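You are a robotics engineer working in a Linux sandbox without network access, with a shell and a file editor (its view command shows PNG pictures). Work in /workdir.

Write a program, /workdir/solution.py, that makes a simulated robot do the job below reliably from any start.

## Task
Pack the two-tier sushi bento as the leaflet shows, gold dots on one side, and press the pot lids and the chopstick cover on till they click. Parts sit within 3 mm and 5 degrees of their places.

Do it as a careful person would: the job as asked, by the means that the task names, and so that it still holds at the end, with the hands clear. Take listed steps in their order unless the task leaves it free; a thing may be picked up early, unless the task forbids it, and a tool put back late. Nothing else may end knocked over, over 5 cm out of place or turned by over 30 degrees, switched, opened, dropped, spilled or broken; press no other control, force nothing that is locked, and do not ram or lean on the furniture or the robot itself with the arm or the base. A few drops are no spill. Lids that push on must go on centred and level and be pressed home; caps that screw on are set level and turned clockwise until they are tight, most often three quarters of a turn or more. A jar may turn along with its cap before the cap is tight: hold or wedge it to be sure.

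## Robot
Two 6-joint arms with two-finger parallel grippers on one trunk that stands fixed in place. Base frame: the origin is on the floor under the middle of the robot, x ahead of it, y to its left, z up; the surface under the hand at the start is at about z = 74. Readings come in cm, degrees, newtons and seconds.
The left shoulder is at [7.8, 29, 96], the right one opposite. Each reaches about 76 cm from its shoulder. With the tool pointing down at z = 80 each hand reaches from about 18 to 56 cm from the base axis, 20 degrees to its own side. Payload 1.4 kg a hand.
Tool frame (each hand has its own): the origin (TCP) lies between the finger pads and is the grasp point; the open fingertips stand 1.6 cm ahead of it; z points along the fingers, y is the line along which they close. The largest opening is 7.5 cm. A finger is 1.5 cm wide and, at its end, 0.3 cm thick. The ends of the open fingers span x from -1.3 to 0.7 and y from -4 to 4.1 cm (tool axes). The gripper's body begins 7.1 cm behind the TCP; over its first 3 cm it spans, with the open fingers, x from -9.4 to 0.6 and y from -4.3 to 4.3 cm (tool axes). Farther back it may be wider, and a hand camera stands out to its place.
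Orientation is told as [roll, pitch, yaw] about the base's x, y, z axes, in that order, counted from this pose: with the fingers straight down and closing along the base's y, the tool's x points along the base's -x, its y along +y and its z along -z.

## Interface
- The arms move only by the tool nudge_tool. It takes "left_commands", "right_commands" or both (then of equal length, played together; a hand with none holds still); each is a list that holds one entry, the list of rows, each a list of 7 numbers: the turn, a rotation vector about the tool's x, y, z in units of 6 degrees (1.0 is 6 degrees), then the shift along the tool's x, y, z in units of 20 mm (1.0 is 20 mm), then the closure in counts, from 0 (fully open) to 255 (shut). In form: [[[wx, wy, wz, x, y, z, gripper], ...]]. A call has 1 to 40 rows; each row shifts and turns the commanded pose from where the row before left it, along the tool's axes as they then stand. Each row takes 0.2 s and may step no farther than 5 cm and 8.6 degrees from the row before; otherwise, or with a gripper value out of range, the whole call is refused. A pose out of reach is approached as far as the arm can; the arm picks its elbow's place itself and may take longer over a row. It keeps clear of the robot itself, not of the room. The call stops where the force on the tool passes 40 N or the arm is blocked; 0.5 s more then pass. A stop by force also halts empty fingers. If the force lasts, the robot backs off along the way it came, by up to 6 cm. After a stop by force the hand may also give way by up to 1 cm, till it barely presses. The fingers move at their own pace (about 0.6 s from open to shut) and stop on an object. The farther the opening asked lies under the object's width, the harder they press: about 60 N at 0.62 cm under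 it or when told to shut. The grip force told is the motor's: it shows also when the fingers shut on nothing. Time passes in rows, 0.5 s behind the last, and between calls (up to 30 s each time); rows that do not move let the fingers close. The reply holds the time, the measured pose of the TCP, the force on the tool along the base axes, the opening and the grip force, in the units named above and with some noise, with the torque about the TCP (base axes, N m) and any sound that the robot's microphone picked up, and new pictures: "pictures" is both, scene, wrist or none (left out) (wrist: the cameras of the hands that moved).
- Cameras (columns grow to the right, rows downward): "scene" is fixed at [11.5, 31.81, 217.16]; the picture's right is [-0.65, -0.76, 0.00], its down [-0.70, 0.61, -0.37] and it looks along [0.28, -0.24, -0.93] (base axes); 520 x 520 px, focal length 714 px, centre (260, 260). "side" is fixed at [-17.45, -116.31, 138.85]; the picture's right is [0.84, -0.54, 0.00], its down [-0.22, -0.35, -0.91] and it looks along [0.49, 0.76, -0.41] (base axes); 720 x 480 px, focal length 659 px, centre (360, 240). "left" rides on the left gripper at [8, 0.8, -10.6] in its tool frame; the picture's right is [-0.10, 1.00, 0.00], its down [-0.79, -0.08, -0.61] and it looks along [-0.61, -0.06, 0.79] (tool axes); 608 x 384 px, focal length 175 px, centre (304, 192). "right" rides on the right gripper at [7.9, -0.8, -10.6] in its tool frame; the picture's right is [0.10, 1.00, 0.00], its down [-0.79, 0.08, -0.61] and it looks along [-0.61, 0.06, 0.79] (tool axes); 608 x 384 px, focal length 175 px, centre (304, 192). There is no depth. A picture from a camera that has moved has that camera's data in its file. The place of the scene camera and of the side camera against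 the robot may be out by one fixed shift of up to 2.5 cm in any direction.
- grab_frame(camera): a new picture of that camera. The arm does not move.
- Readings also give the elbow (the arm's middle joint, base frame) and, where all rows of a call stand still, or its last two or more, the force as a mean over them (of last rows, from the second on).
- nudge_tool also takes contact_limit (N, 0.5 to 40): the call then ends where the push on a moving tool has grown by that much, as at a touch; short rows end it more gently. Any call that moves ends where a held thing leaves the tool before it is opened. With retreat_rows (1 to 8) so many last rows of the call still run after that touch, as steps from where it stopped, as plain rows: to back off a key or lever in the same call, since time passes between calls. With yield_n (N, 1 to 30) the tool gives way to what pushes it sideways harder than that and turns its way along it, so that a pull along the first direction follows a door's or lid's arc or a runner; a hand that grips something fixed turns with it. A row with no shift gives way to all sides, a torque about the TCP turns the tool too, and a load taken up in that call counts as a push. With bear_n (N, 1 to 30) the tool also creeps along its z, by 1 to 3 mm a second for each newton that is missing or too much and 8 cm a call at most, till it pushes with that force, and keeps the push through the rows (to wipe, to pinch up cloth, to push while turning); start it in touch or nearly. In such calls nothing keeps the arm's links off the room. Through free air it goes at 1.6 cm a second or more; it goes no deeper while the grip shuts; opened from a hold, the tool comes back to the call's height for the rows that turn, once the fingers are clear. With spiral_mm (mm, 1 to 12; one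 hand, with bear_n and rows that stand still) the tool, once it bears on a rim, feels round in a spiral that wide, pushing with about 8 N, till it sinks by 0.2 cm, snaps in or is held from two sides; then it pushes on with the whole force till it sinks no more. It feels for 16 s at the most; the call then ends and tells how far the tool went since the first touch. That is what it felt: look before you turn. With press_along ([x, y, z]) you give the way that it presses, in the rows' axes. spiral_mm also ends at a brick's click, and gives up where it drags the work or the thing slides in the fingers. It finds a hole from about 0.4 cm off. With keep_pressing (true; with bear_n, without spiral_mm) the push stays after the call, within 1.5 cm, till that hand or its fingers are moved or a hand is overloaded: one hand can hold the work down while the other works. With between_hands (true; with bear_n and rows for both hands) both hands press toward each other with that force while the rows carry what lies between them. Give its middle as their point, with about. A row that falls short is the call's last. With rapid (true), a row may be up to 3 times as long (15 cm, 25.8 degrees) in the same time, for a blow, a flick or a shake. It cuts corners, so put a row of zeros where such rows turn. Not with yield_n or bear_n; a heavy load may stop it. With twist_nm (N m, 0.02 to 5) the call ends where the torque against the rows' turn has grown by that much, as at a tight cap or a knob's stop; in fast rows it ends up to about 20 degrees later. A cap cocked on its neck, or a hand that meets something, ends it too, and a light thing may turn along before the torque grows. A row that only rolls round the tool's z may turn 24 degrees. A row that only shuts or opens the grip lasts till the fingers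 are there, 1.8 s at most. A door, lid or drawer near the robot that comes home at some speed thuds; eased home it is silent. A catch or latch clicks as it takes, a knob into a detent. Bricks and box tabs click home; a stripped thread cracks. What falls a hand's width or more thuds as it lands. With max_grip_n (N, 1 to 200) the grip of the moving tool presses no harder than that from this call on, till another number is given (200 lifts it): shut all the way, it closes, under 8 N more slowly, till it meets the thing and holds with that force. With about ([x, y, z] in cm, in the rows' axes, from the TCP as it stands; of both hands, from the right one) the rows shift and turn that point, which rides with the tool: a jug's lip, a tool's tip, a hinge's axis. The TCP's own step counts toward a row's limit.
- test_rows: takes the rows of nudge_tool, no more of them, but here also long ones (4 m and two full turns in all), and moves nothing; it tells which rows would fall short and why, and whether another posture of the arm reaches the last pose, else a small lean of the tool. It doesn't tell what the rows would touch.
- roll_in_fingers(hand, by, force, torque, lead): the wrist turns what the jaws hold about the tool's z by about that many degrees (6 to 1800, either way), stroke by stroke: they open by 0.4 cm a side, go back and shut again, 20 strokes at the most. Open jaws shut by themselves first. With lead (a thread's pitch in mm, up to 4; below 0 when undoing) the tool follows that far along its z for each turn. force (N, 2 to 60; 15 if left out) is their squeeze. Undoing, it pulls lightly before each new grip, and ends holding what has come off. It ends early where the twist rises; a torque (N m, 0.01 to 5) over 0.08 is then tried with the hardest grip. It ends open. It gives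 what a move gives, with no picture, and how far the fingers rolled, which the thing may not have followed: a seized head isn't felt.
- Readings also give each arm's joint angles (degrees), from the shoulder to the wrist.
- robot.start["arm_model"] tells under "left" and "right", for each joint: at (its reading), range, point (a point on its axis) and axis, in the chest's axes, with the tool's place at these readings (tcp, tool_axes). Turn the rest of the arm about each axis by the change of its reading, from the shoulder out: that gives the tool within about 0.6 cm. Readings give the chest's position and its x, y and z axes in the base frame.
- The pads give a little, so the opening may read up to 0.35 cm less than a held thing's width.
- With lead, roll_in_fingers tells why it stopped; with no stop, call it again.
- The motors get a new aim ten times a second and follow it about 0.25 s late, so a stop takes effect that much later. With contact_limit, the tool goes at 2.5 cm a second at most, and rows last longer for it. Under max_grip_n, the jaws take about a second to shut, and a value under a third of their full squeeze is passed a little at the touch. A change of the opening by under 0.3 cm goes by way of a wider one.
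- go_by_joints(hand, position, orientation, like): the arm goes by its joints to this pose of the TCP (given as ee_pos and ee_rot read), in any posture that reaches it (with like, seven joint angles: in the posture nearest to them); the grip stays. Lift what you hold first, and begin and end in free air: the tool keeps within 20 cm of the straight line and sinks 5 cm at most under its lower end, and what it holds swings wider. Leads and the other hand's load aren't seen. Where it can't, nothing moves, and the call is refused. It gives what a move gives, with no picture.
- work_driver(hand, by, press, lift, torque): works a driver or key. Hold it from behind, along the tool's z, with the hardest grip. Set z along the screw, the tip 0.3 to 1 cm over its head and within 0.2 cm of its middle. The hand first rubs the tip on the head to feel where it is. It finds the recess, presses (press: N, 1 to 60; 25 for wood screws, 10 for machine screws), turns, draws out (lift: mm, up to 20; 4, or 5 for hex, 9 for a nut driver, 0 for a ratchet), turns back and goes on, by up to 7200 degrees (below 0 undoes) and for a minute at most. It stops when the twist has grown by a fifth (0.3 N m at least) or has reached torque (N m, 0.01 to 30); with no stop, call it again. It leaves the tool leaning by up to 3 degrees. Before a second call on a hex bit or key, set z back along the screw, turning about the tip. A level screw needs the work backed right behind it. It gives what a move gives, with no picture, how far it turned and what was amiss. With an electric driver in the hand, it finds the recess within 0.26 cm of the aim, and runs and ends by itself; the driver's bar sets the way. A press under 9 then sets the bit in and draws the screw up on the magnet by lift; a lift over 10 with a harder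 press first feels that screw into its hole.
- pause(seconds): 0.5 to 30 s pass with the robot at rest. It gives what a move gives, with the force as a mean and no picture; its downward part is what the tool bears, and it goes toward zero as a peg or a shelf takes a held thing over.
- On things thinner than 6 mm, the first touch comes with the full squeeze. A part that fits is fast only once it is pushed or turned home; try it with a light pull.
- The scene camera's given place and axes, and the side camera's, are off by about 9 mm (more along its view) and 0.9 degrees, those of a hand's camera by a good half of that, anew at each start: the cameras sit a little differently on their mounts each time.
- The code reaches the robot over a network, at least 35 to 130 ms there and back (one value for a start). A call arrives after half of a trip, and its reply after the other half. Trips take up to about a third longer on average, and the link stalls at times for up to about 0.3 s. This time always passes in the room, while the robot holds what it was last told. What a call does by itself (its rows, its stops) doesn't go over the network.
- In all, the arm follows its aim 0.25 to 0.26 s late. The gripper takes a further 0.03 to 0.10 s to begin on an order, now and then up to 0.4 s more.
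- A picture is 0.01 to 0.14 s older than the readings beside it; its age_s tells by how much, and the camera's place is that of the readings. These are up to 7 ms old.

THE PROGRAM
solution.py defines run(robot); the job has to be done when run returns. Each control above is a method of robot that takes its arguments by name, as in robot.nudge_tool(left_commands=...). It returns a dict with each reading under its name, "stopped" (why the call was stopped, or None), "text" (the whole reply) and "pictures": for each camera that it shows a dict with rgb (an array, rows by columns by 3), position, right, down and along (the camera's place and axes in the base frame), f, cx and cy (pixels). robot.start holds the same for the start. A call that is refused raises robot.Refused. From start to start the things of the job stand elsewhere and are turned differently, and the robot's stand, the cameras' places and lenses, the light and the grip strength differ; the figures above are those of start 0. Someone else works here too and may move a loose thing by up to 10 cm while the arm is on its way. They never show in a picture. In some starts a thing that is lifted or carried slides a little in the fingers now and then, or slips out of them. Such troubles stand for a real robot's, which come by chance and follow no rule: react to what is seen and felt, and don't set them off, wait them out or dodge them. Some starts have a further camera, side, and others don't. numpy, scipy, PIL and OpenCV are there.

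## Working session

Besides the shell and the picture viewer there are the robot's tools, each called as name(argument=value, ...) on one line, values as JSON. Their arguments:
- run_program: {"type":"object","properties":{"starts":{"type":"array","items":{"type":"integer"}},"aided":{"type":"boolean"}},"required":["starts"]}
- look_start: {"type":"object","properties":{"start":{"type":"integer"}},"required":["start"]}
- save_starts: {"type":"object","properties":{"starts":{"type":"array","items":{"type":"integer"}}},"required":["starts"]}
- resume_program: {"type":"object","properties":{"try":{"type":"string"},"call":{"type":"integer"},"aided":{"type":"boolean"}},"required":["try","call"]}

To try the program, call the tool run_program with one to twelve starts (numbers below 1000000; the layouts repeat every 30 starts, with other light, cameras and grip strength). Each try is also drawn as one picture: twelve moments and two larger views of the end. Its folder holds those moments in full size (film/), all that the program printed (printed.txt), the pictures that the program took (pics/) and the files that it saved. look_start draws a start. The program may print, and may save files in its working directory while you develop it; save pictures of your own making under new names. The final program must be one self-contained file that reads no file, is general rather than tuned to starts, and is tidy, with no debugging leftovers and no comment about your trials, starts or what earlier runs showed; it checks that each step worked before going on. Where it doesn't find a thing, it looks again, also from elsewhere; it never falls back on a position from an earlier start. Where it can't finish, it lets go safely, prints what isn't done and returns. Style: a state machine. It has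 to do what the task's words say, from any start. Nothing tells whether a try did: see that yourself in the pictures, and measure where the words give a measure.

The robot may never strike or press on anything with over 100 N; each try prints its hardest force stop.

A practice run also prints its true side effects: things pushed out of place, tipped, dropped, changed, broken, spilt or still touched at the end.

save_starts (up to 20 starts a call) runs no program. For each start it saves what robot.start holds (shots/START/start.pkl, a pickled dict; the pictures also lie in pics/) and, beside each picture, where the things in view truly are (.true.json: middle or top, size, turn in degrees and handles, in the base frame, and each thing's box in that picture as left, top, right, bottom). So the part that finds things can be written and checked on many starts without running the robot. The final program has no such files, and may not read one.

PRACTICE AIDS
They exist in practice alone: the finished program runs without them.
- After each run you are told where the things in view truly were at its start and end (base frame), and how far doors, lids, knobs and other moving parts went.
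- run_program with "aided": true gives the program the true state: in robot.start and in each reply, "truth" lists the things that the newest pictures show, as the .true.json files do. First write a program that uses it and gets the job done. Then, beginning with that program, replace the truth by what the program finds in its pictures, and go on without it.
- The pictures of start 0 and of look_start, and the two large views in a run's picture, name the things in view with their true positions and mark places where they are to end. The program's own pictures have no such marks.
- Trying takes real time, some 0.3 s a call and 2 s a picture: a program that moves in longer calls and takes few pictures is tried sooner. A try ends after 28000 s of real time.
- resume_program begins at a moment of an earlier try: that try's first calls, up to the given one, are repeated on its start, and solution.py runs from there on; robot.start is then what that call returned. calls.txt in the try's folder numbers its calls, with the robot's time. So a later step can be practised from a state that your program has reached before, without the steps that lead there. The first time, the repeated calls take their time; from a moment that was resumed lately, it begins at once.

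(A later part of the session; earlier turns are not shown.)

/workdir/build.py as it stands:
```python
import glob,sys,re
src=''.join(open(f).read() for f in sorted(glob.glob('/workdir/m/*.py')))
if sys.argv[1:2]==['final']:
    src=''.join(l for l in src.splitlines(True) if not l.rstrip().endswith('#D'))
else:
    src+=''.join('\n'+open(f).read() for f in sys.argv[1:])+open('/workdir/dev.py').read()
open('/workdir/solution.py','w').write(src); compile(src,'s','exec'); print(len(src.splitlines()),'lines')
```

View /workdir/v/a.png

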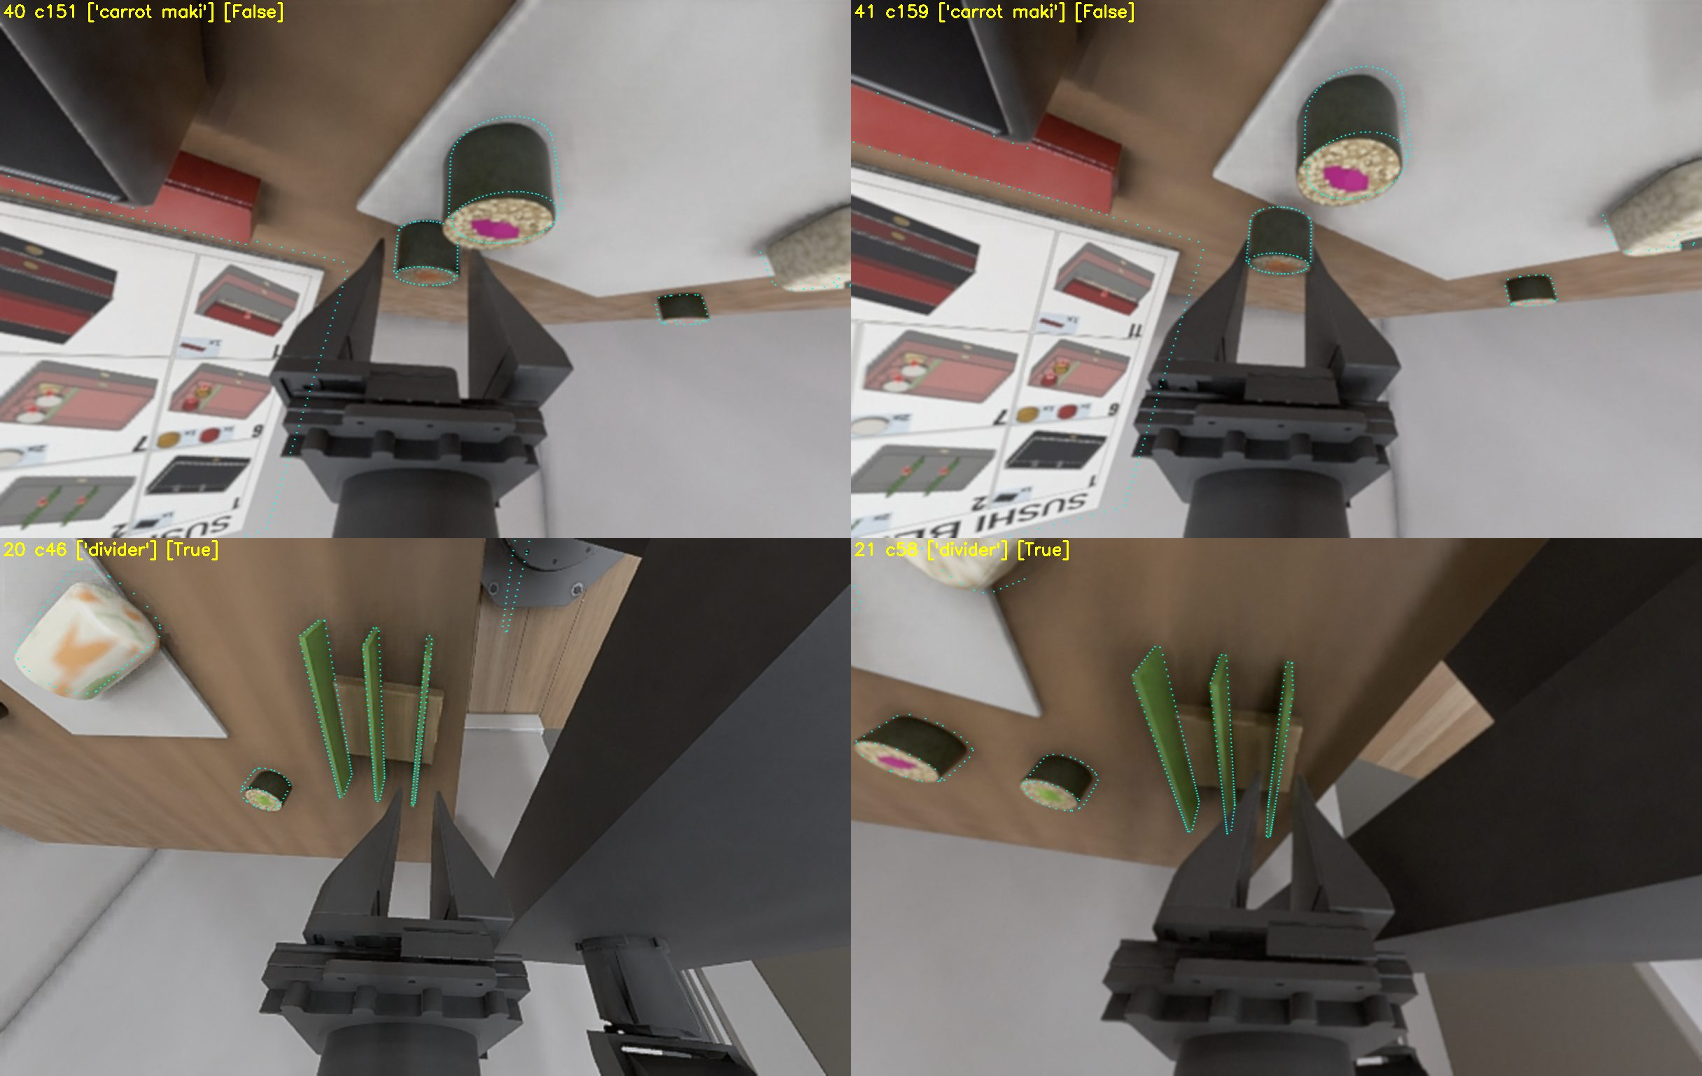

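```bash
cd /workdir && ls && wc -l m/*.py dev.py build.py && cat m/h_task.py
```

```text
bak
build.py
col1.py
col2.py
dev.py
feas.py
feas2.py
fing.py
fit0.py
fit1.py
fit2.py
hand1.py
hyst.py
kin0.py
kin1.py
kin2.py
kin3.py
leaf.py
leaf2.py
leaf3.py
leaf4.py
leaf5.py
leaf6.py
leaf7.py
leaf8.py
lib.py
m
meas0.py
meas1.py
meas1b.py
meas2.py
meas3.py
meas4.py
meas5.py
meas6.py
pics
rep.py
rp.py
runs
sc1.py
shots
solution.py
src
start0
sv.py
t1.py
tl.py
util.py
v
  235 m/a_geometry.py
  173 m/b_parts.py
  282 m/c_vision.py
  236 m/d_world.py
  130 m/e_arm.py
   83 m/f_sight.py
  274 m/g_space.py
  284 m/h_task.py
  100 dev.py
    7 build.py
 1804 total


# -------------------------------------------------------------------------------------- the job

# A step puts a part of some kind on its seat in the frame of the host. From the entry height over the
# seat on it is a close fit, with so much play along its x and y. A part with a push is pressed on with that force.
Step = namedtuple('Step', 'kind host seat entry play push', defaults=(0.0, (0.15, 0.15), 0.0))
# A move takes a part to a seat; with no host, that is a free spot from where another move can take it on.
Move = namedtuple('Move', 'cost arm grasp host seat')

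UPPER_FLOOR = FOOT + FLOOR
STEPS = [
    *(Step(DIVIDER, BLACK_TIER, upright(x, 0, FLOOR, 90), 2.9, (0.2, 0.08)) for x in (SLOT_X, -SLOT_X)),
    *(Step(MAKI[filling], BLACK_TIER, shift(x, y, FLOOR))
      for filling, x in (('carrot', -CELL_X), ('avocado', 0), ('cabbage', CELL_X)) for y in (ROW_Y, -ROW_Y)),
    Step(RED_TIER, BLACK_TIER, shift(z=TIER_HEIGHT - FOOT), FOOT, (0.1, 0.1)),
    Step(DIVIDER, RED_TIER, upright(SLOT_X, 0, UPPER_FLOOR, 90), 2.9, (0.2, 0.08)),
    Step(CHILLI_POT, RED_TIER, shift(CELL_X, ROW_Y, UPPER_FLOOR), 0.5),
    Step(PEANUT_POT, RED_TIER, shift(CELL_X, -ROW_Y, UPPER_FLOOR), 0.5),
    *(Step(POT_LID, pot, shift(z=1.3), 0.9, (0.1, 0.1), 25) for pot in (CHILLI_POT, PEANUT_POT)),
    Step(ROLL, RED_TIER, shift(-6.3, 0, UPPER_FLOOR)),
    Step(BALL, RED_TIER, shift(-0.6, 0, UPPER_FLOOR)),
    Step(LID, RED_TIER, shift(z=TIER_HEIGHT), FOOT, (0.1, 0.1)),
    *(Step(CHOPSTICK, LID, shift(0, y, CRADLE_BED), 1.2, (0.2, 0.2)) for y in (CRADLE_Y, -CRADLE_Y)),
    Step(COVER, LID, shift(z=PLATE_TOP), 1.6, (0.1, 0.1), 25),
]
NUDGES = np.array([(0, 0), (0, 0), (1, 0), (-1, 0), (0, 1), (0, -1), (1, 1), (-1, -1), (1, -1), (-1, 1), (2, 0), (-2, 0),
                   (0, 2), (0, -2)])


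class State(Enum):
    SURVEY = auto()
    CHOOSE = auto()
    SEARCH = auto()
    LOCATE = auto()
    PLAN = auto()
    APPROACH = auto()
    GRASP = auto()
    CARRY = auto()
    SET_DOWN = auto()
    RELEASE = auto()
    PRESS = auto()
    CHECK = auto()
    RECOVER = auto()
    FINISH = auto()
    DONE = auto()


class Job:
    """The state machine. Each state is a method that returns the next state."""

    def __init__(self, robot):
        self.robot, self.space = robot, Workspace(robot)
        self.model = self.space.model
        self.placed, self.troubles = [], []
        self.part = self.move = None

    def run(self, state):
        while state is not State.DONE:
            state = checkpoint(self, state)  #D
            try:
                state = getattr(self, state.name.lower())()
            except (Trouble, self.robot.Refused) as trouble:
                log('TROUBLE', trouble)  #D
                self.troubles.append(str(trouble))
                state = State.DONE if state is State.FINISH else State.FINISH if len(self.troubles) > 3 else State.RECOVER

    @property
    def step(self):
        return STEPS[len(self.placed)]

    def parts(self, kind):
        return [part for part in self.model.parts if part.kind is kind]

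    def goal(self, offset=(0, 0)):
        """Where the present move is to leave the part."""
        return nearest_turn(self.part.kind, frame(self.move.host) @ self.move.seat @ shift(*offset), self.part.world())

    def grip(self):
        """Where the tool has to be to grasp the part."""
        held = self.move.arm.pose() @ inverse(self.move.grasp.pose)
        return nearest_turn(self.part.kind, self.part.world(), held) @ self.move.grasp.pose

    # States

    def survey(self):
        """Finds everything from above, and learns the errors of arms and cameras."""
        space = self.space
        space.look_from_above()
        space.find(LEAFLET, 1, [space.scene])
        dark = space.add(BLACK_TIER, min(space.candidates(LID, [space.scene], 2), key=lambda hit: abs(hit.y)))
        space.calibrate(space.right, dark, (BLACK_TIER, LID))
        space.register(dark)
        for kind in (LID if dark.kind is BLACK_TIER else BLACK_TIER, RED_TIER, COVER):
            for part in space.find(kind, 1, [space.scene]):
                space.register(part)
        kinds = [step.kind for step in STEPS]
        for kind in sorted(dict.fromkeys(kinds), key=lambda kind: kind is CHOPSTICK):
            if kinds.count(kind) > len(self.parts(kind)):
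                space.find(kind, kinds.count(kind) - len(self.parts(kind)), [space.scene])
        snap(space, space.scene, space.overhead, [], [])  #D
        space.calibrate(space.left, dark, (dark.kind,))
        space.identify(self.parts(BLACK_TIER)[0])
        return State.CHOOSE

    def choose(self):
        """Takes up the next step, with the part for it that lies nearest to the bento."""
        if len(self.placed) == len(STEPS):
            return State.FINISH
        loose = [part for part in self.parts(self.step.kind) if part not in self.placed]
        if not loose:
            return State.SEARCH
        self.part = min(loose, key=lambda part: norm(part.world()[:2, 3] - self.space.right.foot))
        return State.LOCATE

    def search(self):
        """Looks for a part that is not where it was."""
        space = self.space
        space.look_from_above()
        if not space.find(self.step.kind, 1, [space.scene]):
            raise Trouble(f'the {self.step.kind.name} is not to be found')
        return State.CHOOSE

    def locate(self):
        if not self.space.identify(self.part):
            self.space.lose(self.part)
            return State.SEARCH
        return State.PLAN

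    def plan(self):
        """Chooses the arm and the grasp, and a spot to set the part down on the way if one move will not do."""
        space, part, host = self.space, self.part, self.parts(self.step.host)[0]
        seat = host.world() @ self.step.seat
        moves = []
        for arm in space.arms:
            cost, grasp = space.best_grasp(arm, part, part.world(), seat)
            moves.append(Move(cost, arm, grasp, host, self.step.seat))
        self.move = min(moves, key=lambda move: move.cost)
        if self.move.cost > 4:
            for spot in space.free_spots(part, seat):
                onward = 3 + min(space.best_grasp(arm, part, spot, seat, self.move.cost)[0] for arm in space.arms)
                for arm in space.arms:
                    cost, grasp = space.best_grasp(arm, part, part.world(), spot, self.move.cost - onward)
                    if cost + onward < self.move.cost:
                        self.move = Move(cost + onward, arm, grasp, None, spot)
        if self.move.grasp is None:
            raise Trouble(f'the {part} is out of reach')
        log('move', part, self.move.arm.side, '%.1f' % self.move.cost, self.move.host, step_of(self.move.grasp.pose @ DOWN) * [1, 1, 1, 57, 57, 57])  #D
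        return State.APPROACH

    def approach(self):
        """Brings the open fingers about the part."""
        space, part, (_, arm, grasp, _, _) = self.space, self.part, self.move
        planned = space.effort(arm, part, part.world(), grasp, 1.6)[1]
        arm.opening = min(grasp.width + 1.6, WIDEST)
        space.travel(arm, space.hover(arm, planned))
        for height in (min(part.kind.height, 2.5) + 0.3, 0):
            if not space.look(arm, part)[0] or miss(self.grip(), planned)[0] > 2:
                return State.LOCATE
            arm.settle(shift(z=miss(arm.pose(), self.grip())[1]) @ self.grip(), 0.15, 1.0)
            if not arm.descend(self.grip(), height):
                raise Trouble(f'the fingers met something on their way to the {part}')
        return State.GRASP

    def grasp(self):
        """Shuts the fingers, lifts the part a little and makes sure that it has come along."""
        space, part, (_, arm, grasp, _, _) = self.space, self.part, self.move
        space.look(arm, part)
        arm.settle(self.grip(), 0.08, 0.15)
        arm.shut(part.kind.squeeze)
        log('width', arm.width, grasp.width, arm.reply[arm.side + '_gripper_force'])  #D
        if abs(arm.width - grasp.width) > 0.6:
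            raise Trouble(f'the fingers missed the {part}')
        space.take_hold(arm, part, grasp)
        arm.slide(shift(z=2.0) @ arm.pose(), 0.5)
        seen = space.look(arm, part)[0]
        if (not seen and grasp.width < 1) or norm((part.pose @ grasp.pose)[:3, 3]) > 1.0:
            raise Trouble(f'the {part} has not come along')
        log('in hand', step_of(part.pose @ grasp.pose) * [1, 1, 1, 57, 57, 57])  #D
        return State.CARRY

    def carry(self):
        space, part, (_, arm, grasp, host, seat) = self.space, self.part, self.move
        arm.slide(space.hover(arm, arm.pose(), 0))
        tool = space.effort(arm, part, frame(host) @ seat, grasp._replace(pose=inverse(part.pose)), 0.8)[1]
        if tool is None:
            tool = space.effort(arm, part, frame(host) @ seat, grasp, 0.8)[1]
        space.travel(arm, space.hover(arm, tool, 2))
        return State.SET_DOWN

    def align(self, offset, height, within):
        """Brings the held part to this height over its seat, by sight; gives the tool's pose for the seat."""
        arm, part = self.move.arm, self.part
        for attempt in range(4):
            results = self.space.look(arm, part, self.move.host)
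            if abs(arm.width - self.move.grasp.width) > 0.6:
                raise Trouble(f'the {part} is not in the hand')
            tool = self.goal(offset) @ inverse(part.pose)
            aside, above, turned = miss(part.world(), self.goal(offset))
            log('  align %.2f: %.2f %.2f %.1f' % (height, aside, above, turned), results)  #D
            error = aside + turned * DEG * part.kind.radius / 3
            if error < within and above < height + 0.3:
                break
            if error > 0.15:
                arm.settle(shift(z=above) @ tool, 0.1, 0.3)
            if not arm.descend(tool, height):
                return None
            arm.settle(shift(z=height) @ tool, within * 0.6, 0.2)
            if error < 2 * within and above < height + 0.3:
                break
        return tool

    def set_down(self):
        """Aligns the part over its seat and lowers it; where it meets an edge it is lifted and tried a little aside."""
        arm, part = self.move.arm, self.part
        entry, play = (self.step.entry, np.array(self.step.play)) if self.move.host else (0.0, np.array([0.3, 0.3]))
        for offset in NUDGES * play:
            tool = self.align(offset, entry + 0.5, 0.1 if entry else 0.15)
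            if tool is not None:
                arm.descend(tool, -1.0)
            self.space.look(arm, part, self.move.host)
            height = miss(part.world(), self.goal())[1]
            log('  seated?', offset, step_of(inverse(self.goal()) @ part.world()) * [1, 1, 1, 57, 57, 57])  #D
            if height < (entry / 2 if entry else 0.7) or self.step.push:
                return State.RELEASE
            arm.slide(shift(z=max(entry - height, 0) + 1.0) @ arm.pose(), 0.5)
        raise Trouble(f'the {part} does not go in')

    def release(self):
        space, (_, arm, _, host, _) = self.space, self.move
        space.let_go(arm, host)
        arm.open(arm.width + 1.0)
        arm.slide(shift(z=2.5) @ arm.pose(), 0.5)
        arm.slide(space.hover(arm, arm.pose(), 1))
        if host is None:
            return State.LOCATE
        return State.PRESS if self.step.push else State.CHECK

    def press(self):
        """Presses the part home with the shut fingers."""
        space, part, arm = self.space, self.part, self.move.arm
        space.look(arm, part, self.move.host)
        arm.shut(20)
        top = part.world()[:3, 3] + part.kind.height * UP
        bearing = math.degrees(math.atan2(top[1] - arm.foot[1], top[0] - arm.foot[0]))
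        for pitch in (0, 10, 20, 30):
            tool = upright(*top, bearing) @ turn('y', -pitch) @ DOWN @ shift(z=-1.6)
            if strain(arm.tool.angles_for(shift(z=2) @ tool)) < 1:
                break
        space.travel(arm, shift(z=3) @ tool)
        space.look(arm, part, self.move.host)
        tool[:3, 3] += part.world()[:3, 3] + part.kind.height * UP - top
        arm.settle(shift(z=0.3) @ tool, 0.1)
        arm.play([], 25, bear_n=self.step.push, press_along=[*map(float, -arm.pose()[2, :3])])
        log('pressed', miss(arm.pose(), tool), arm.reply[arm.side + '_force'], arm.reply['text'][:0])  #D
        arm.aim = arm.tool.reading
        arm.slide(shift(z=4) @ tool)
        arm.open(WIDEST)
        return State.CHECK

    def check(self):
        """Measures by sight how the part sits."""
        part, (_, arm, _, host, _) = self.part, self.move
        results = self.space.look(arm, part, host)
        aside, above, turned = miss(part.world(), self.goal())
        log('CHECK', part, results, step_of(inverse(self.goal()) @ part.world()) * [1, 1, 1, 57, 57, 57])  #D
        self.placed.append(part)
        self.troubles = []
        return State.CHOOSE

    def recover(self):
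        return State.FINISH

    def finish(self):
        for arm in self.space.arms:
            if not arm.held:
                self.space.park(arm)
        for step in STEPS[len(self.placed):][:1]:
            print('Not done:', step.kind.name, self.troubles)
        return State.DONE


def run(robot):
    Job(robot).run(State.SURVEY)
```

```bash
cd /workdir && cat m/a_geometry.py m/b_parts.py
```

```text
"""Packs the two-tier sushi bento as the leaflet shows.

The program keeps a model of the table: every part has a pose with an uncertainty, and so have the
arms' joint errors and the cameras' mounts. Each picture corrects that model through the outlines of
the parts. A state machine takes the leaflet's steps in order; for each one it looks, plans a grasp,
carries the part, aligns it by sight, sets it in and checks the result.

Lengths are in cm and angles in degrees, but for rotation vectors, which are in radians.
"""
import copy
import math
from collections import namedtuple
from enum import Enum, auto
from functools import lru_cache

import cv2
import numpy as np
from scipy.spatial import ConvexHull
from scipy.spatial.transform import Rotation

TABLE = 74.0
DEG = math.pi / 180
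UP = np.array([0.0, 0.0, 1.0])


# ---------------------------------------------------------------------------------------- poses

def shift(x=0.0, y=0.0, z=0.0):
    pose = np.eye(4)
    pose[:3, 3] = x, y, z
    return pose


def turn(axis, degrees):
    """The pose that turns about 'x', 'y' or 'z'; an array of angles gives an array of poses."""
    angle = np.radians(degrees)
    i, j = {'x': (1, 2), 'y': (2, 0), 'z': (0, 1)}[axis]
    pose = np.tile(np.eye(4), np.shape(angle) + (1, 1))
    pose[..., i, i] = pose[..., j, j] = np.cos(angle)
    pose[..., j, i] = np.sin(angle)
    pose[..., i, j] = -np.sin(angle)
    return pose


def upright(x, y, z, yaw=0.0):
    return shift(x, y, z) @ turn('z', yaw)


def pose_of(step):
    """The pose of a step: a shift followed by a rotation vector."""
    pose = shift(*step[:3])
    pose[:3, :3] = cv2.Rodrigues(np.array(step[3:], float))[0]
    return pose


def step_of(pose):
    return np.r_[pose[:3, 3], Rotation.from_matrix(pose[:3, :3]).as_rotvec()]


def inverse(pose):
    result = np.zeros_like(pose)
    result[..., :3, :3] = np.swapaxes(pose[..., :3, :3], -1, -2)
    result[..., :3, 3:] = -result[..., :3, :3] @ pose[..., :3, 3:]
    result[..., 3, 3] = 1
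    return result


def place(pose, points):
    """Points given in the pose's frame, in the frame that the pose is given in."""
    return points @ np.swapaxes(pose[..., :3, :3], -1, -2) + pose[..., None, :3, 3]


def adjoint(pose):
    """Carries a small step from the pose's own axes to the outer ones."""
    result = np.zeros((6, 6))
    result[:3, :3] = result[3:, 3:] = pose[:3, :3]
    result[:3, 3:] = np.cross(pose[:3, 3], pose[:3, :3].T).T
    return result


def yaw_of(pose):
    return math.degrees(math.atan2(pose[1, 0] - pose[0, 1], pose[0, 0] + pose[1, 1]))


def lean_of(pose):
    return math.degrees(math.acos(np.clip(pose[2, 2], -1, 1)))


def wrap(angle, period=360):
    return (angle + period / 2) % period - period / 2


def norm(vectors):
    return np.linalg.norm(vectors, axis=-1)


def spread(along, up, lean, yaw):
    """Standard deviations of a pose: sideways, upward, in lean and in yaw."""
    return np.array([along, along, up, lean * DEG, lean * DEG, yaw * DEG])


# ----------------------------------------------------------------------------------- kinematics

DOWN = turn('y', 180)
SHOULDER_OUT, SHOULDER_HEIGHT = 2.0, 96.0
UPPER_ARM, FOREARM, WRIST = 26.4, 25.224, 7.39
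HAND = np.array([4.4, 0.0, 16.64])
JOINT_LOW, JOINT_HIGH = np.array([-110, -60, 5, -72, -86, -117]), np.array([110, 116, 150, 100.5, 86, 117])
JOINT_SPARE = np.array([0, 2, 9, 2, 5, 5])


def forward(foot, q):
    """The tool's pose at joint angles q, and the step that a turn of each joint gives."""
    links = [(shift(*foot, SHOULDER_HEIGHT), 'z', q[0]), (shift(SHOULDER_OUT), 'y', q[1]),
             (shift(z=UPPER_ARM), 'y', q[2]), (shift(z=FOREARM), 'y', q[3]),
             (shift(z=WRIST) @ DOWN, 'x', q[4]), (np.eye(4), 'z', q[5])]
    pose, twists = np.eye(4), []
    for link, axis, angle in links:
        pose = pose @ link @ turn(axis, angle)
        direction = pose[:3, 'xyz'.index(axis)]
        twists.append(np.r_[np.cross(pose[:3, 3], direction), direction])
    return pose @ DOWN @ shift(*HAND), np.array(twists).T


def backward(foot, pose):
    """The joint angles for a pose of the tool, or for an array of poses; out of reach, the elbow is straight."""
    wrist = pose[..., :3, 3] - pose[..., :3, :3] @ HAND
    dx, dy = wrist[..., 0] - foot[0], wrist[..., 1] - foot[1]
    azimuth = np.degrees(np.arctan2(dy, dx))
    local = turn('z', -azimuth) @ pose
    tilt = np.degrees(np.arctan2(local[..., 0, 2], -local[..., 2, 2]))
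    side = np.degrees(np.arcsin(np.clip(local[..., 1, 2], -1, 1)))
    rest = turn('x', -side) @ turn('y', tilt) @ local @ DOWN
    spin = np.degrees(np.arctan2(rest[..., 1, 0], rest[..., 0, 0]))
    out = np.hypot(dx, dy) - SHOULDER_OUT - WRIST * np.sin(tilt * DEG)
    up = wrist[..., 2] - SHOULDER_HEIGHT + WRIST * np.cos(tilt * DEG)
    elbow = np.arccos(np.clip((out ** 2 + up ** 2 - UPPER_ARM ** 2 - FOREARM ** 2) / (2 * UPPER_ARM * FOREARM), -1, 1))
    shoulder = np.arctan2(out, up) - np.arctan2(FOREARM * np.sin(elbow), UPPER_ARM + FOREARM * np.cos(elbow))
    return np.stack([azimuth, shoulder / DEG, elbow / DEG, 180 - tilt - (shoulder + elbow) / DEG, side, spin], -1)


def strain(q):
    """How awkward joint angles are: infinite near their limits."""
    cost = (np.maximum(50 - q[..., 2], 0) / 30) ** 2 + (q[..., 4] / 45) ** 2 + (q[..., 5] / 110) ** 4
    return np.where(((q > JOINT_LOW + JOINT_SPARE) & (q < JOINT_HIGH - JOINT_SPARE)).all(-1), cost, np.inf)


# --------------------------------------------------------------------------------------- solids

class Solid:
    """The convex hull of some points."""

    def __init__(self, points):
        hull = ConvexHull(points)
        self.points = hull.points[hull.vertices]
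        self.centre = self.points.mean(0)
        self.planes = np.unique(hull.equations.round(5) + 0.0, axis=0)
        edges = [(np.delete(corners, k), face, other)
                 for face, corners in enumerate(hull.simplices) for k, other in enumerate(hull.neighbors[face])
                 if face < other and hull.equations[face, :3] @ hull.equations[other, :3] < 0.99999]
        self.edges = np.array([hull.points[ends] for ends, _, _ in edges])
        self.sides = np.array([hull.equations[[face, other]] for _, face, other in edges])

    def silhouette(self, eye):
        facing = self.sides[..., :3] @ eye + self.sides[..., 3] > 0
        return self.edges[facing[:, 0] != facing[:, 1]]

    def hides(self, eye, points, margin):
        """Which of the points it covers, seen from the eye."""
        start = self.planes[:, :3] @ eye + self.planes[:, 3] - margin
        slope = (points - eye) @ self.planes[:, :3].T
        crossing = -start / np.where(np.abs(slope) < 1e-9, 1e-9, slope)
        enter = np.where(slope < 0, crossing, 0).max(1)
        return enter < np.where(slope < 0, 1, crossing).min(1).clip(max=1)


class Body:
    """Several solids as one, with points along their edges."""

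    def __init__(self, solids):
        edges = np.vstack([solid.edges for solid in solids])
        points = np.vstack([np.linspace(a, b, 2 + int(norm(b - a) / 0.4)) for a, b in edges])
        self.points = points[np.unique((points / 0.15).round(), axis=0, return_index=True)[1]]
        self.corners = np.vstack([solid.points for solid in solids])
        self.planes = np.vstack([solid.planes for solid in solids])
        self.starts = np.cumsum([0] + [len(solid.planes) for solid in solids[:-1]])
        self.low, self.high = self.corners.min(0), self.corners.max(0)

    def distance(self, points, reach):
        """The distance of the nearest point, up to reach; below zero inside."""
        near = points[((points > self.low - reach) & (points < self.high + reach)).all(1)]
        if not len(near):
            return reach
        sides = near @ self.planes[:, :3].T + self.planes[:, 3]
        return min(reach, np.maximum.reduceat(sides, self.starts, axis=1).min())

    def gap(self, other, relative, reach):
        """The gap, up to reach, to another body that has this pose in the body's frame."""
        corners = place(relative, other.corners)
        if (corners.min(0) > self.high + reach).any() or (corners.max(0) < self.low - reach).any():
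            return reach
        return min(self.distance(place(relative, other.points), reach),
                   other.distance(place(inverse(relative), self.points), reach))


def rectangle(length, width, x=0.0, y=0.0):
    return np.array([[-1, -1], [1, -1], [1, 1], [-1, 1]]) * [length / 2, width / 2] + [x, y]


def circle(radius, x=0.0, y=0.0, corners=24):
    angle = np.arange(corners) * 2 * math.pi / corners
    return np.c_[np.cos(angle), np.sin(angle)] * radius * (1 + 3.3 / corners ** 2) + [x, y]


def rounded(polygon, radius, corners=16):
    """A convex polygon grown by a radius."""
    points = (np.asarray(polygon)[:, None] + circle(radius, corners=corners)).reshape(-1, 2)
    return points[ConvexHull(points).vertices]


def layers(*levels):
    """The solid through outlines at several heights."""
    return Solid(np.vstack([np.c_[outline, np.full(len(outline), z)] for outline, z in levels]))


def prism(outline, bottom, top):
    return layers((outline, bottom), (outline, top))


def box(xs, ys, zs):
    return Solid(np.array([[x, y, z] for x in xs for y in ys for z in zs], float))


def moved(solid, pose):
    return Solid(place(pose, solid.points))


# ---------------------------------------------------------------------------------------- parts

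# An outline is a solid whose silhouette shows these colours inside, between two heights.
Outline = namedtuple('Outline', 'solid colours low high', defaults=(-99, 99))
# A patch is a piece of a part's ground plan, less a hole, that shows these colours at these
# heights (or, if not wanted, does not).
Patch = namedtuple('Patch', 'colours heights area hole wanted', defaults=(None, True))
# A mark is some points that show these colours, unless the part is turned round; they face this way.
Mark = namedtuple('Mark', 'colours points facing')
# A grip is the point between the fingertips, the heading of the hand (across the line along which
# it closes), the part's width there and how unwelcome the grip is.
Grip = namedtuple('Grip', 'point heading width cost', defaults=(0.0,))


class Kind:
    """What a part looks like and how it is held. Its origin is the middle of its underside; period is
    the turn that leaves it as it was, 0 for a round part; squeeze is the grip force for it."""

    def __init__(self, name, period, blocks, outlines, patches, grips=(), squeeze=15, mark=None):
        self.name, self.period, self.blocks, self.outlines, self.patches = name, period, blocks, outlines, patches
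        self.grips, self.squeeze, self.mark = grips, squeeze, mark
        self.body = Body(blocks)
        self.plan = self.body.corners[ConvexHull(self.body.corners[:, :2]).vertices, :2]
        self.radius, self.height = norm(self.plan).max(), self.body.high[2]
        self.turns = turn('z', np.arange(0, 360, period or 15))


def nearest_turn(kind, seat, pose):
    """The seat, in that turn which leaves a part of this kind as it is and is nearest to the pose."""
    angle = yaw_of(inverse(seat) @ pose)
    return seat @ turn('z', angle - wrap(angle, kind.period) if kind.period else angle)


BLACK, RED, WOOD = ('black', 'glare'), ('red', 'pink'), ('table', 'bamboo', 'rice')
RICE, WRAP = ('rice', 'cream', 'bamboo', 'white'), ('cream', 'rice', 'bamboo', 'carrot', 'avocado')
TIER_PLAN = rounded(rectangle(19.8, 13.3), 0.1, 8)
WALL, FLOOR, FOOT, TIER_HEIGHT = 0.25, 0.3, 0.6, 4.2
SLOT_X, CELL_X, ROW_Y = 3.25, 6.5, 2.8
PLATE_TOP, CRADLE_BED, CRADLE_Y = 0.9, 1.3, 1.15


def plain(colours, plan, heights):
    """The patches of a part of one colour."""
    return [Patch(colours, heights, plan), Patch(colours, heights, rounded(plan, 1.2), rounded(plan, 0.2), False)]


def tier_kind(name, colours, base):
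    top, middle = base + TIER_HEIGHT, base + TIER_HEIGHT / 2 + 0.05
    blocks = [prism(rectangle(20, WALL, y=side * (6.75 - WALL / 2)), base, top) for side in (-1, 1)]
    blocks += [prism(rectangle(WALL, 13.5, x=side * (10 - WALL / 2)), base, top) for side in (-1, 1)]
    blocks.append(prism(rectangle(19.3, 12.8), 0, base + FLOOR))
    side = shift(0, -6.75, middle) @ turn('x', 90)
    outlines = [Outline(prism(TIER_PLAN, base, top), colours, top - 0.1),
                Outline(moved(prism(circle(0.87), 0, 0.06), side), ('gold',))]
    grips = [Grip((x, y, top - 1.0), heading, WALL, 0.08 * x * x)
             for x in (0, -2, 2, -5, 5, -7, 7) for y in (-6.62, 6.62) for heading in (0, 180)]
    grips += [Grip((x, y, top - 1.0), heading, WALL, 0.5 + 0.08 * y * y)
              for x in (-9.87, 9.87) for y in (0, -2, 2, -4, 4) for heading in (90, 270)]
    dot = Mark(('gold',), place(side, np.c_[circle(0.4, corners=8), np.zeros(8)]), np.array([0, -1.0, 0]))
    return Kind(name, 360, blocks, outlines, plain(colours, TIER_PLAN, (base, top)), grips, 45, dot)


def lid_kind():
    plate = prism(TIER_PLAN, FOOT, PLATE_TOP)
    blocks = [plate, prism(rectangle(19.3, 12.8), 0, FOOT)]
    for side in (-1, 1):
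        blocks.append(prism(rectangle(0.3, 4.0, x=side * 8.9), PLATE_TOP, 2.5))
        blocks += [prism(rectangle(1.4, width, side * 6.0, y), PLATE_TOP, 2.5)
                   for y, width in ((-1.85, 0.3), (0, 1.2), (1.85, 0.3))]
    grips = [Grip((6.0, 0, 2.2), heading, 4.0) for heading in (0, 180)]
    grips += [Grip((8.9, 0, 2.2), heading, 0.3, 0.5) for heading in (90, 270)]
    return Kind('lid', 180, blocks, [Outline(plate, BLACK, PLATE_TOP - 0.1)], plain(BLACK, TIER_PLAN, (PLATE_TOP,)),
                grips, 45)


def cover_kind():
    plan = rectangle(19, 4.7)
    body = prism(plan, 0, 1.8)
    grips = [Grip((x, 0, 1.5), 0, 4.7, 0.08 * x * x) for x in (0, -2, 2, -4, 4, -6, 6)]
    return Kind('chopstick cover', 180, [body], [Outline(body, RED, 1.7)], plain(RED, plan, (0, 1.8)), grips, 25)


def divider_kind():
    plan = rectangle(12.5, 0.3)
    body = prism(plan, 0, 3.1)
    patches = [Patch(('green',), (1.3, 2.7), plan)]
    grips = [Grip((x, 0, 2.4), 0, 0.3, 0.08 * x * x) for x in (0, -2, 2, -4, 4)]
    return Kind('divider', 180, [body], [Outline(body, ('green',))], patches, grips, 20)


def maki_kind(filling):
    outlines = [Outline(prism(circle(1.68), 2.59, 2.6), RICE), Outline(prism(circle(1.8), 0, 2.6), ('nori',), high=2.4)]
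    patches = [Patch((filling,), (2.6,), circle(0.45)), Patch(RICE, (2.6,), circle(1.5), circle(0.95))]
    return Kind(filling + ' maki', 0, [prism(circle(1.8, corners=12), 0, 2.6)], outlines, patches,
                [Grip((0, 0, 1.8), 0, 3.6)], 8)


def roll_kind():
    section = circle(1, corners=16) * [1.7, 1.5]
    levels = [(section * scale, side * y) for side in (-1, 1) for y, scale in ((4.2, 1), (4.5, 0.8))]
    body = moved(layers(*levels), shift(z=1.5) @ turn('x', 90))
    grips = [Grip((0, y, 1.6), 90, 3.4, 0.15 * y * y) for y in (0, -1.5, 1.5, -3, 3)]
    return Kind('rice paper roll', 180, [body], [Outline(body, WRAP)], plain(WRAP, rectangle(3.0, 8.6), (1.8,)), grips, 8)


def ball_kind():
    corners = [[-1.6, -1.5], [1.6, -1.5], [0, 1.5]]
    plan, face, band = rounded(corners, 0.9), rounded(corners, 0.65), rectangle(1.8, 2.0, y=-1.4)
    body = layers((face, 0), (plan, 0.3), (plan, 2.3), (face, 2.6))
    outlines = [Outline(body, ('rice', 'cream'), 0.5), Outline(prism(band, 2.6, 2.62), ('nori', 'black'))]
    patches = [Patch(RICE, (2.6,), face, rounded(band, 0.2)), Patch(('nori', 'black'), (2.6,), rectangle(1.4, 1.5, y=-1.3))]
    grips = [Grip((0, 0, 1.8), heading, 4.8) for heading in (0, 180)]
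    grips += [Grip((side * 0.35, -0.84, 1.8), side * 62 + half, 4.65, 0.5) for side in (-1, 1) for half in (0, 180)]
    return Kind('rice ball', 360, [prism(rounded(corners, 0.9, 8), 0, 2.6)], outlines, patches, grips, 8)


def chopstick_kind():
    plan = np.array([[-8.5, -0.3], [5.6, -0.3], [8.5, -0.13], [8.5, 0.13], [5.6, 0.3], [-8.5, 0.3]])
    grips = [Grip((x - 0.5, 0, 0.95), heading, 0.6, 0.08 * x * x) for x in (0, -2, 2) for heading in (0, 180)]
    butt = Mark(WOOD, np.array([[x, y, 0.6] for x in (-8.1, -7.8) for y in (-0.24, 0.24)]), UP)
    return Kind('chopstick', 360, [prism(plan, 0, 0.6)], [Outline(prism(plan, 0.59, 0.6), WOOD)],
                plain(WOOD, plan, (0.6,)), grips, 20, butt)


def round_kind(name, colours, radius, height, grip_height):
    body = prism(circle(radius), 0, height)
    return Kind(name, 0, [prism(circle(radius, corners=12), 0, height)], [Outline(body, colours, 0.5)],
                plain(colours, circle(radius), (height,)), [Grip((0, 0, grip_height), 0, 2 * radius)])


def leaflet_kind():
    """The leaflet leans back on a prop; only its margins are plain white."""
    def strip(colours, length, width, x, up, wanted=True):
        return Patch(colours, (max(up, 0) * 0.866,), rectangle(length, width, x, up * 0.5 - 7.5), None, wanted)

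    body = Solid(np.array([[x, y, z] for x in (-21.3, 21.3) for y, z in ((-7.5, 0), (7.5, 26.5), (9, 0))]))
    patches = [strip(('white',), 41, 0.5, 0, up) for up in (0.8, 29.2)] + [strip(('white',), 41, 1.0, 0, -2.5, False)]
    patches += [strip(('white',), 1.5, 2.0, x, 4, False) for x in (-23, 23)]
    return Kind('leaflet', 360, [body], [], patches)


BLACK_TIER, RED_TIER = tier_kind('black tier', BLACK, 0), tier_kind('red tier', RED, FOOT)
LID, COVER, DIVIDER, CHOPSTICK, LEAFLET = lid_kind(), cover_kind(), divider_kind(), chopstick_kind(), leaflet_kind()
MAKI = {filling: maki_kind(filling) for filling in ('carrot', 'avocado', 'cabbage')}
ROLL, BALL = roll_kind(), ball_kind()
CHILLI_POT = round_kind('chilli pot', RED, 1.68, 2.2, 1.9)
PEANUT_POT = round_kind('peanut pot', ('gold',), 1.68, 2.2, 1.9)
POT_LID = round_kind('pot lid', ('white',), 1.95, 1.1, 1.3)


# ------------------------------------------------------------------------------------- the hand

WIDEST, PINCH = 7.5, 0.6
# The edges of a finger as its camera sees them, with y counted outward from the gripping face.
FINGER_BACK = np.array([[0.6, 0.26, 1.62], [0.61, 0.75, -1.19], [0.62, 2.2, -4.66]])
FINGER_FACE = np.array([[0.05, 0.02, 1.52], [-0.52, 0.04, 1.52], [-1.75, 0.02, 0.08], [-4.48, 0.21, -2.88]])


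@lru_cache(maxsize=None)
def hand_body(opening):
    """The fingers, the gripper, the wrist and the camera, in the tool's frame."""
    sections = [(-0.55, 0.27, 1.6), (-2.9, 0.75, -1.2), (-6.0, 2.2, -4.7), (-8.0, 2.6, -7.0)]
    blocks = []
    for side in (-1, 1):
        levels = [(rectangle(0.6 - x, thick, (0.6 + x) / 2, side * (opening + thick) / 2), z) for x, thick, z in sections]
        blocks += [layers(*levels[:2]), layers(*levels[1:])]
    half = max(4.3, opening / 2 + 2.6)
    blocks += [box((-9.4, 0.9), (-half, half), (-10.1, -6.9)), prism(circle(3.5, -4.4, corners=6), -17, -10),
               prism(circle(6.5, -4.4, corners=6), -27, -16),
               layers((rectangle(1.6, 4.0, 8.4), -9.9), (rectangle(3.6, 4.0, 8.8), -11.3), (rectangle(11, 4.0, 4.5), -13.6))]
    return Body(blocks)
```

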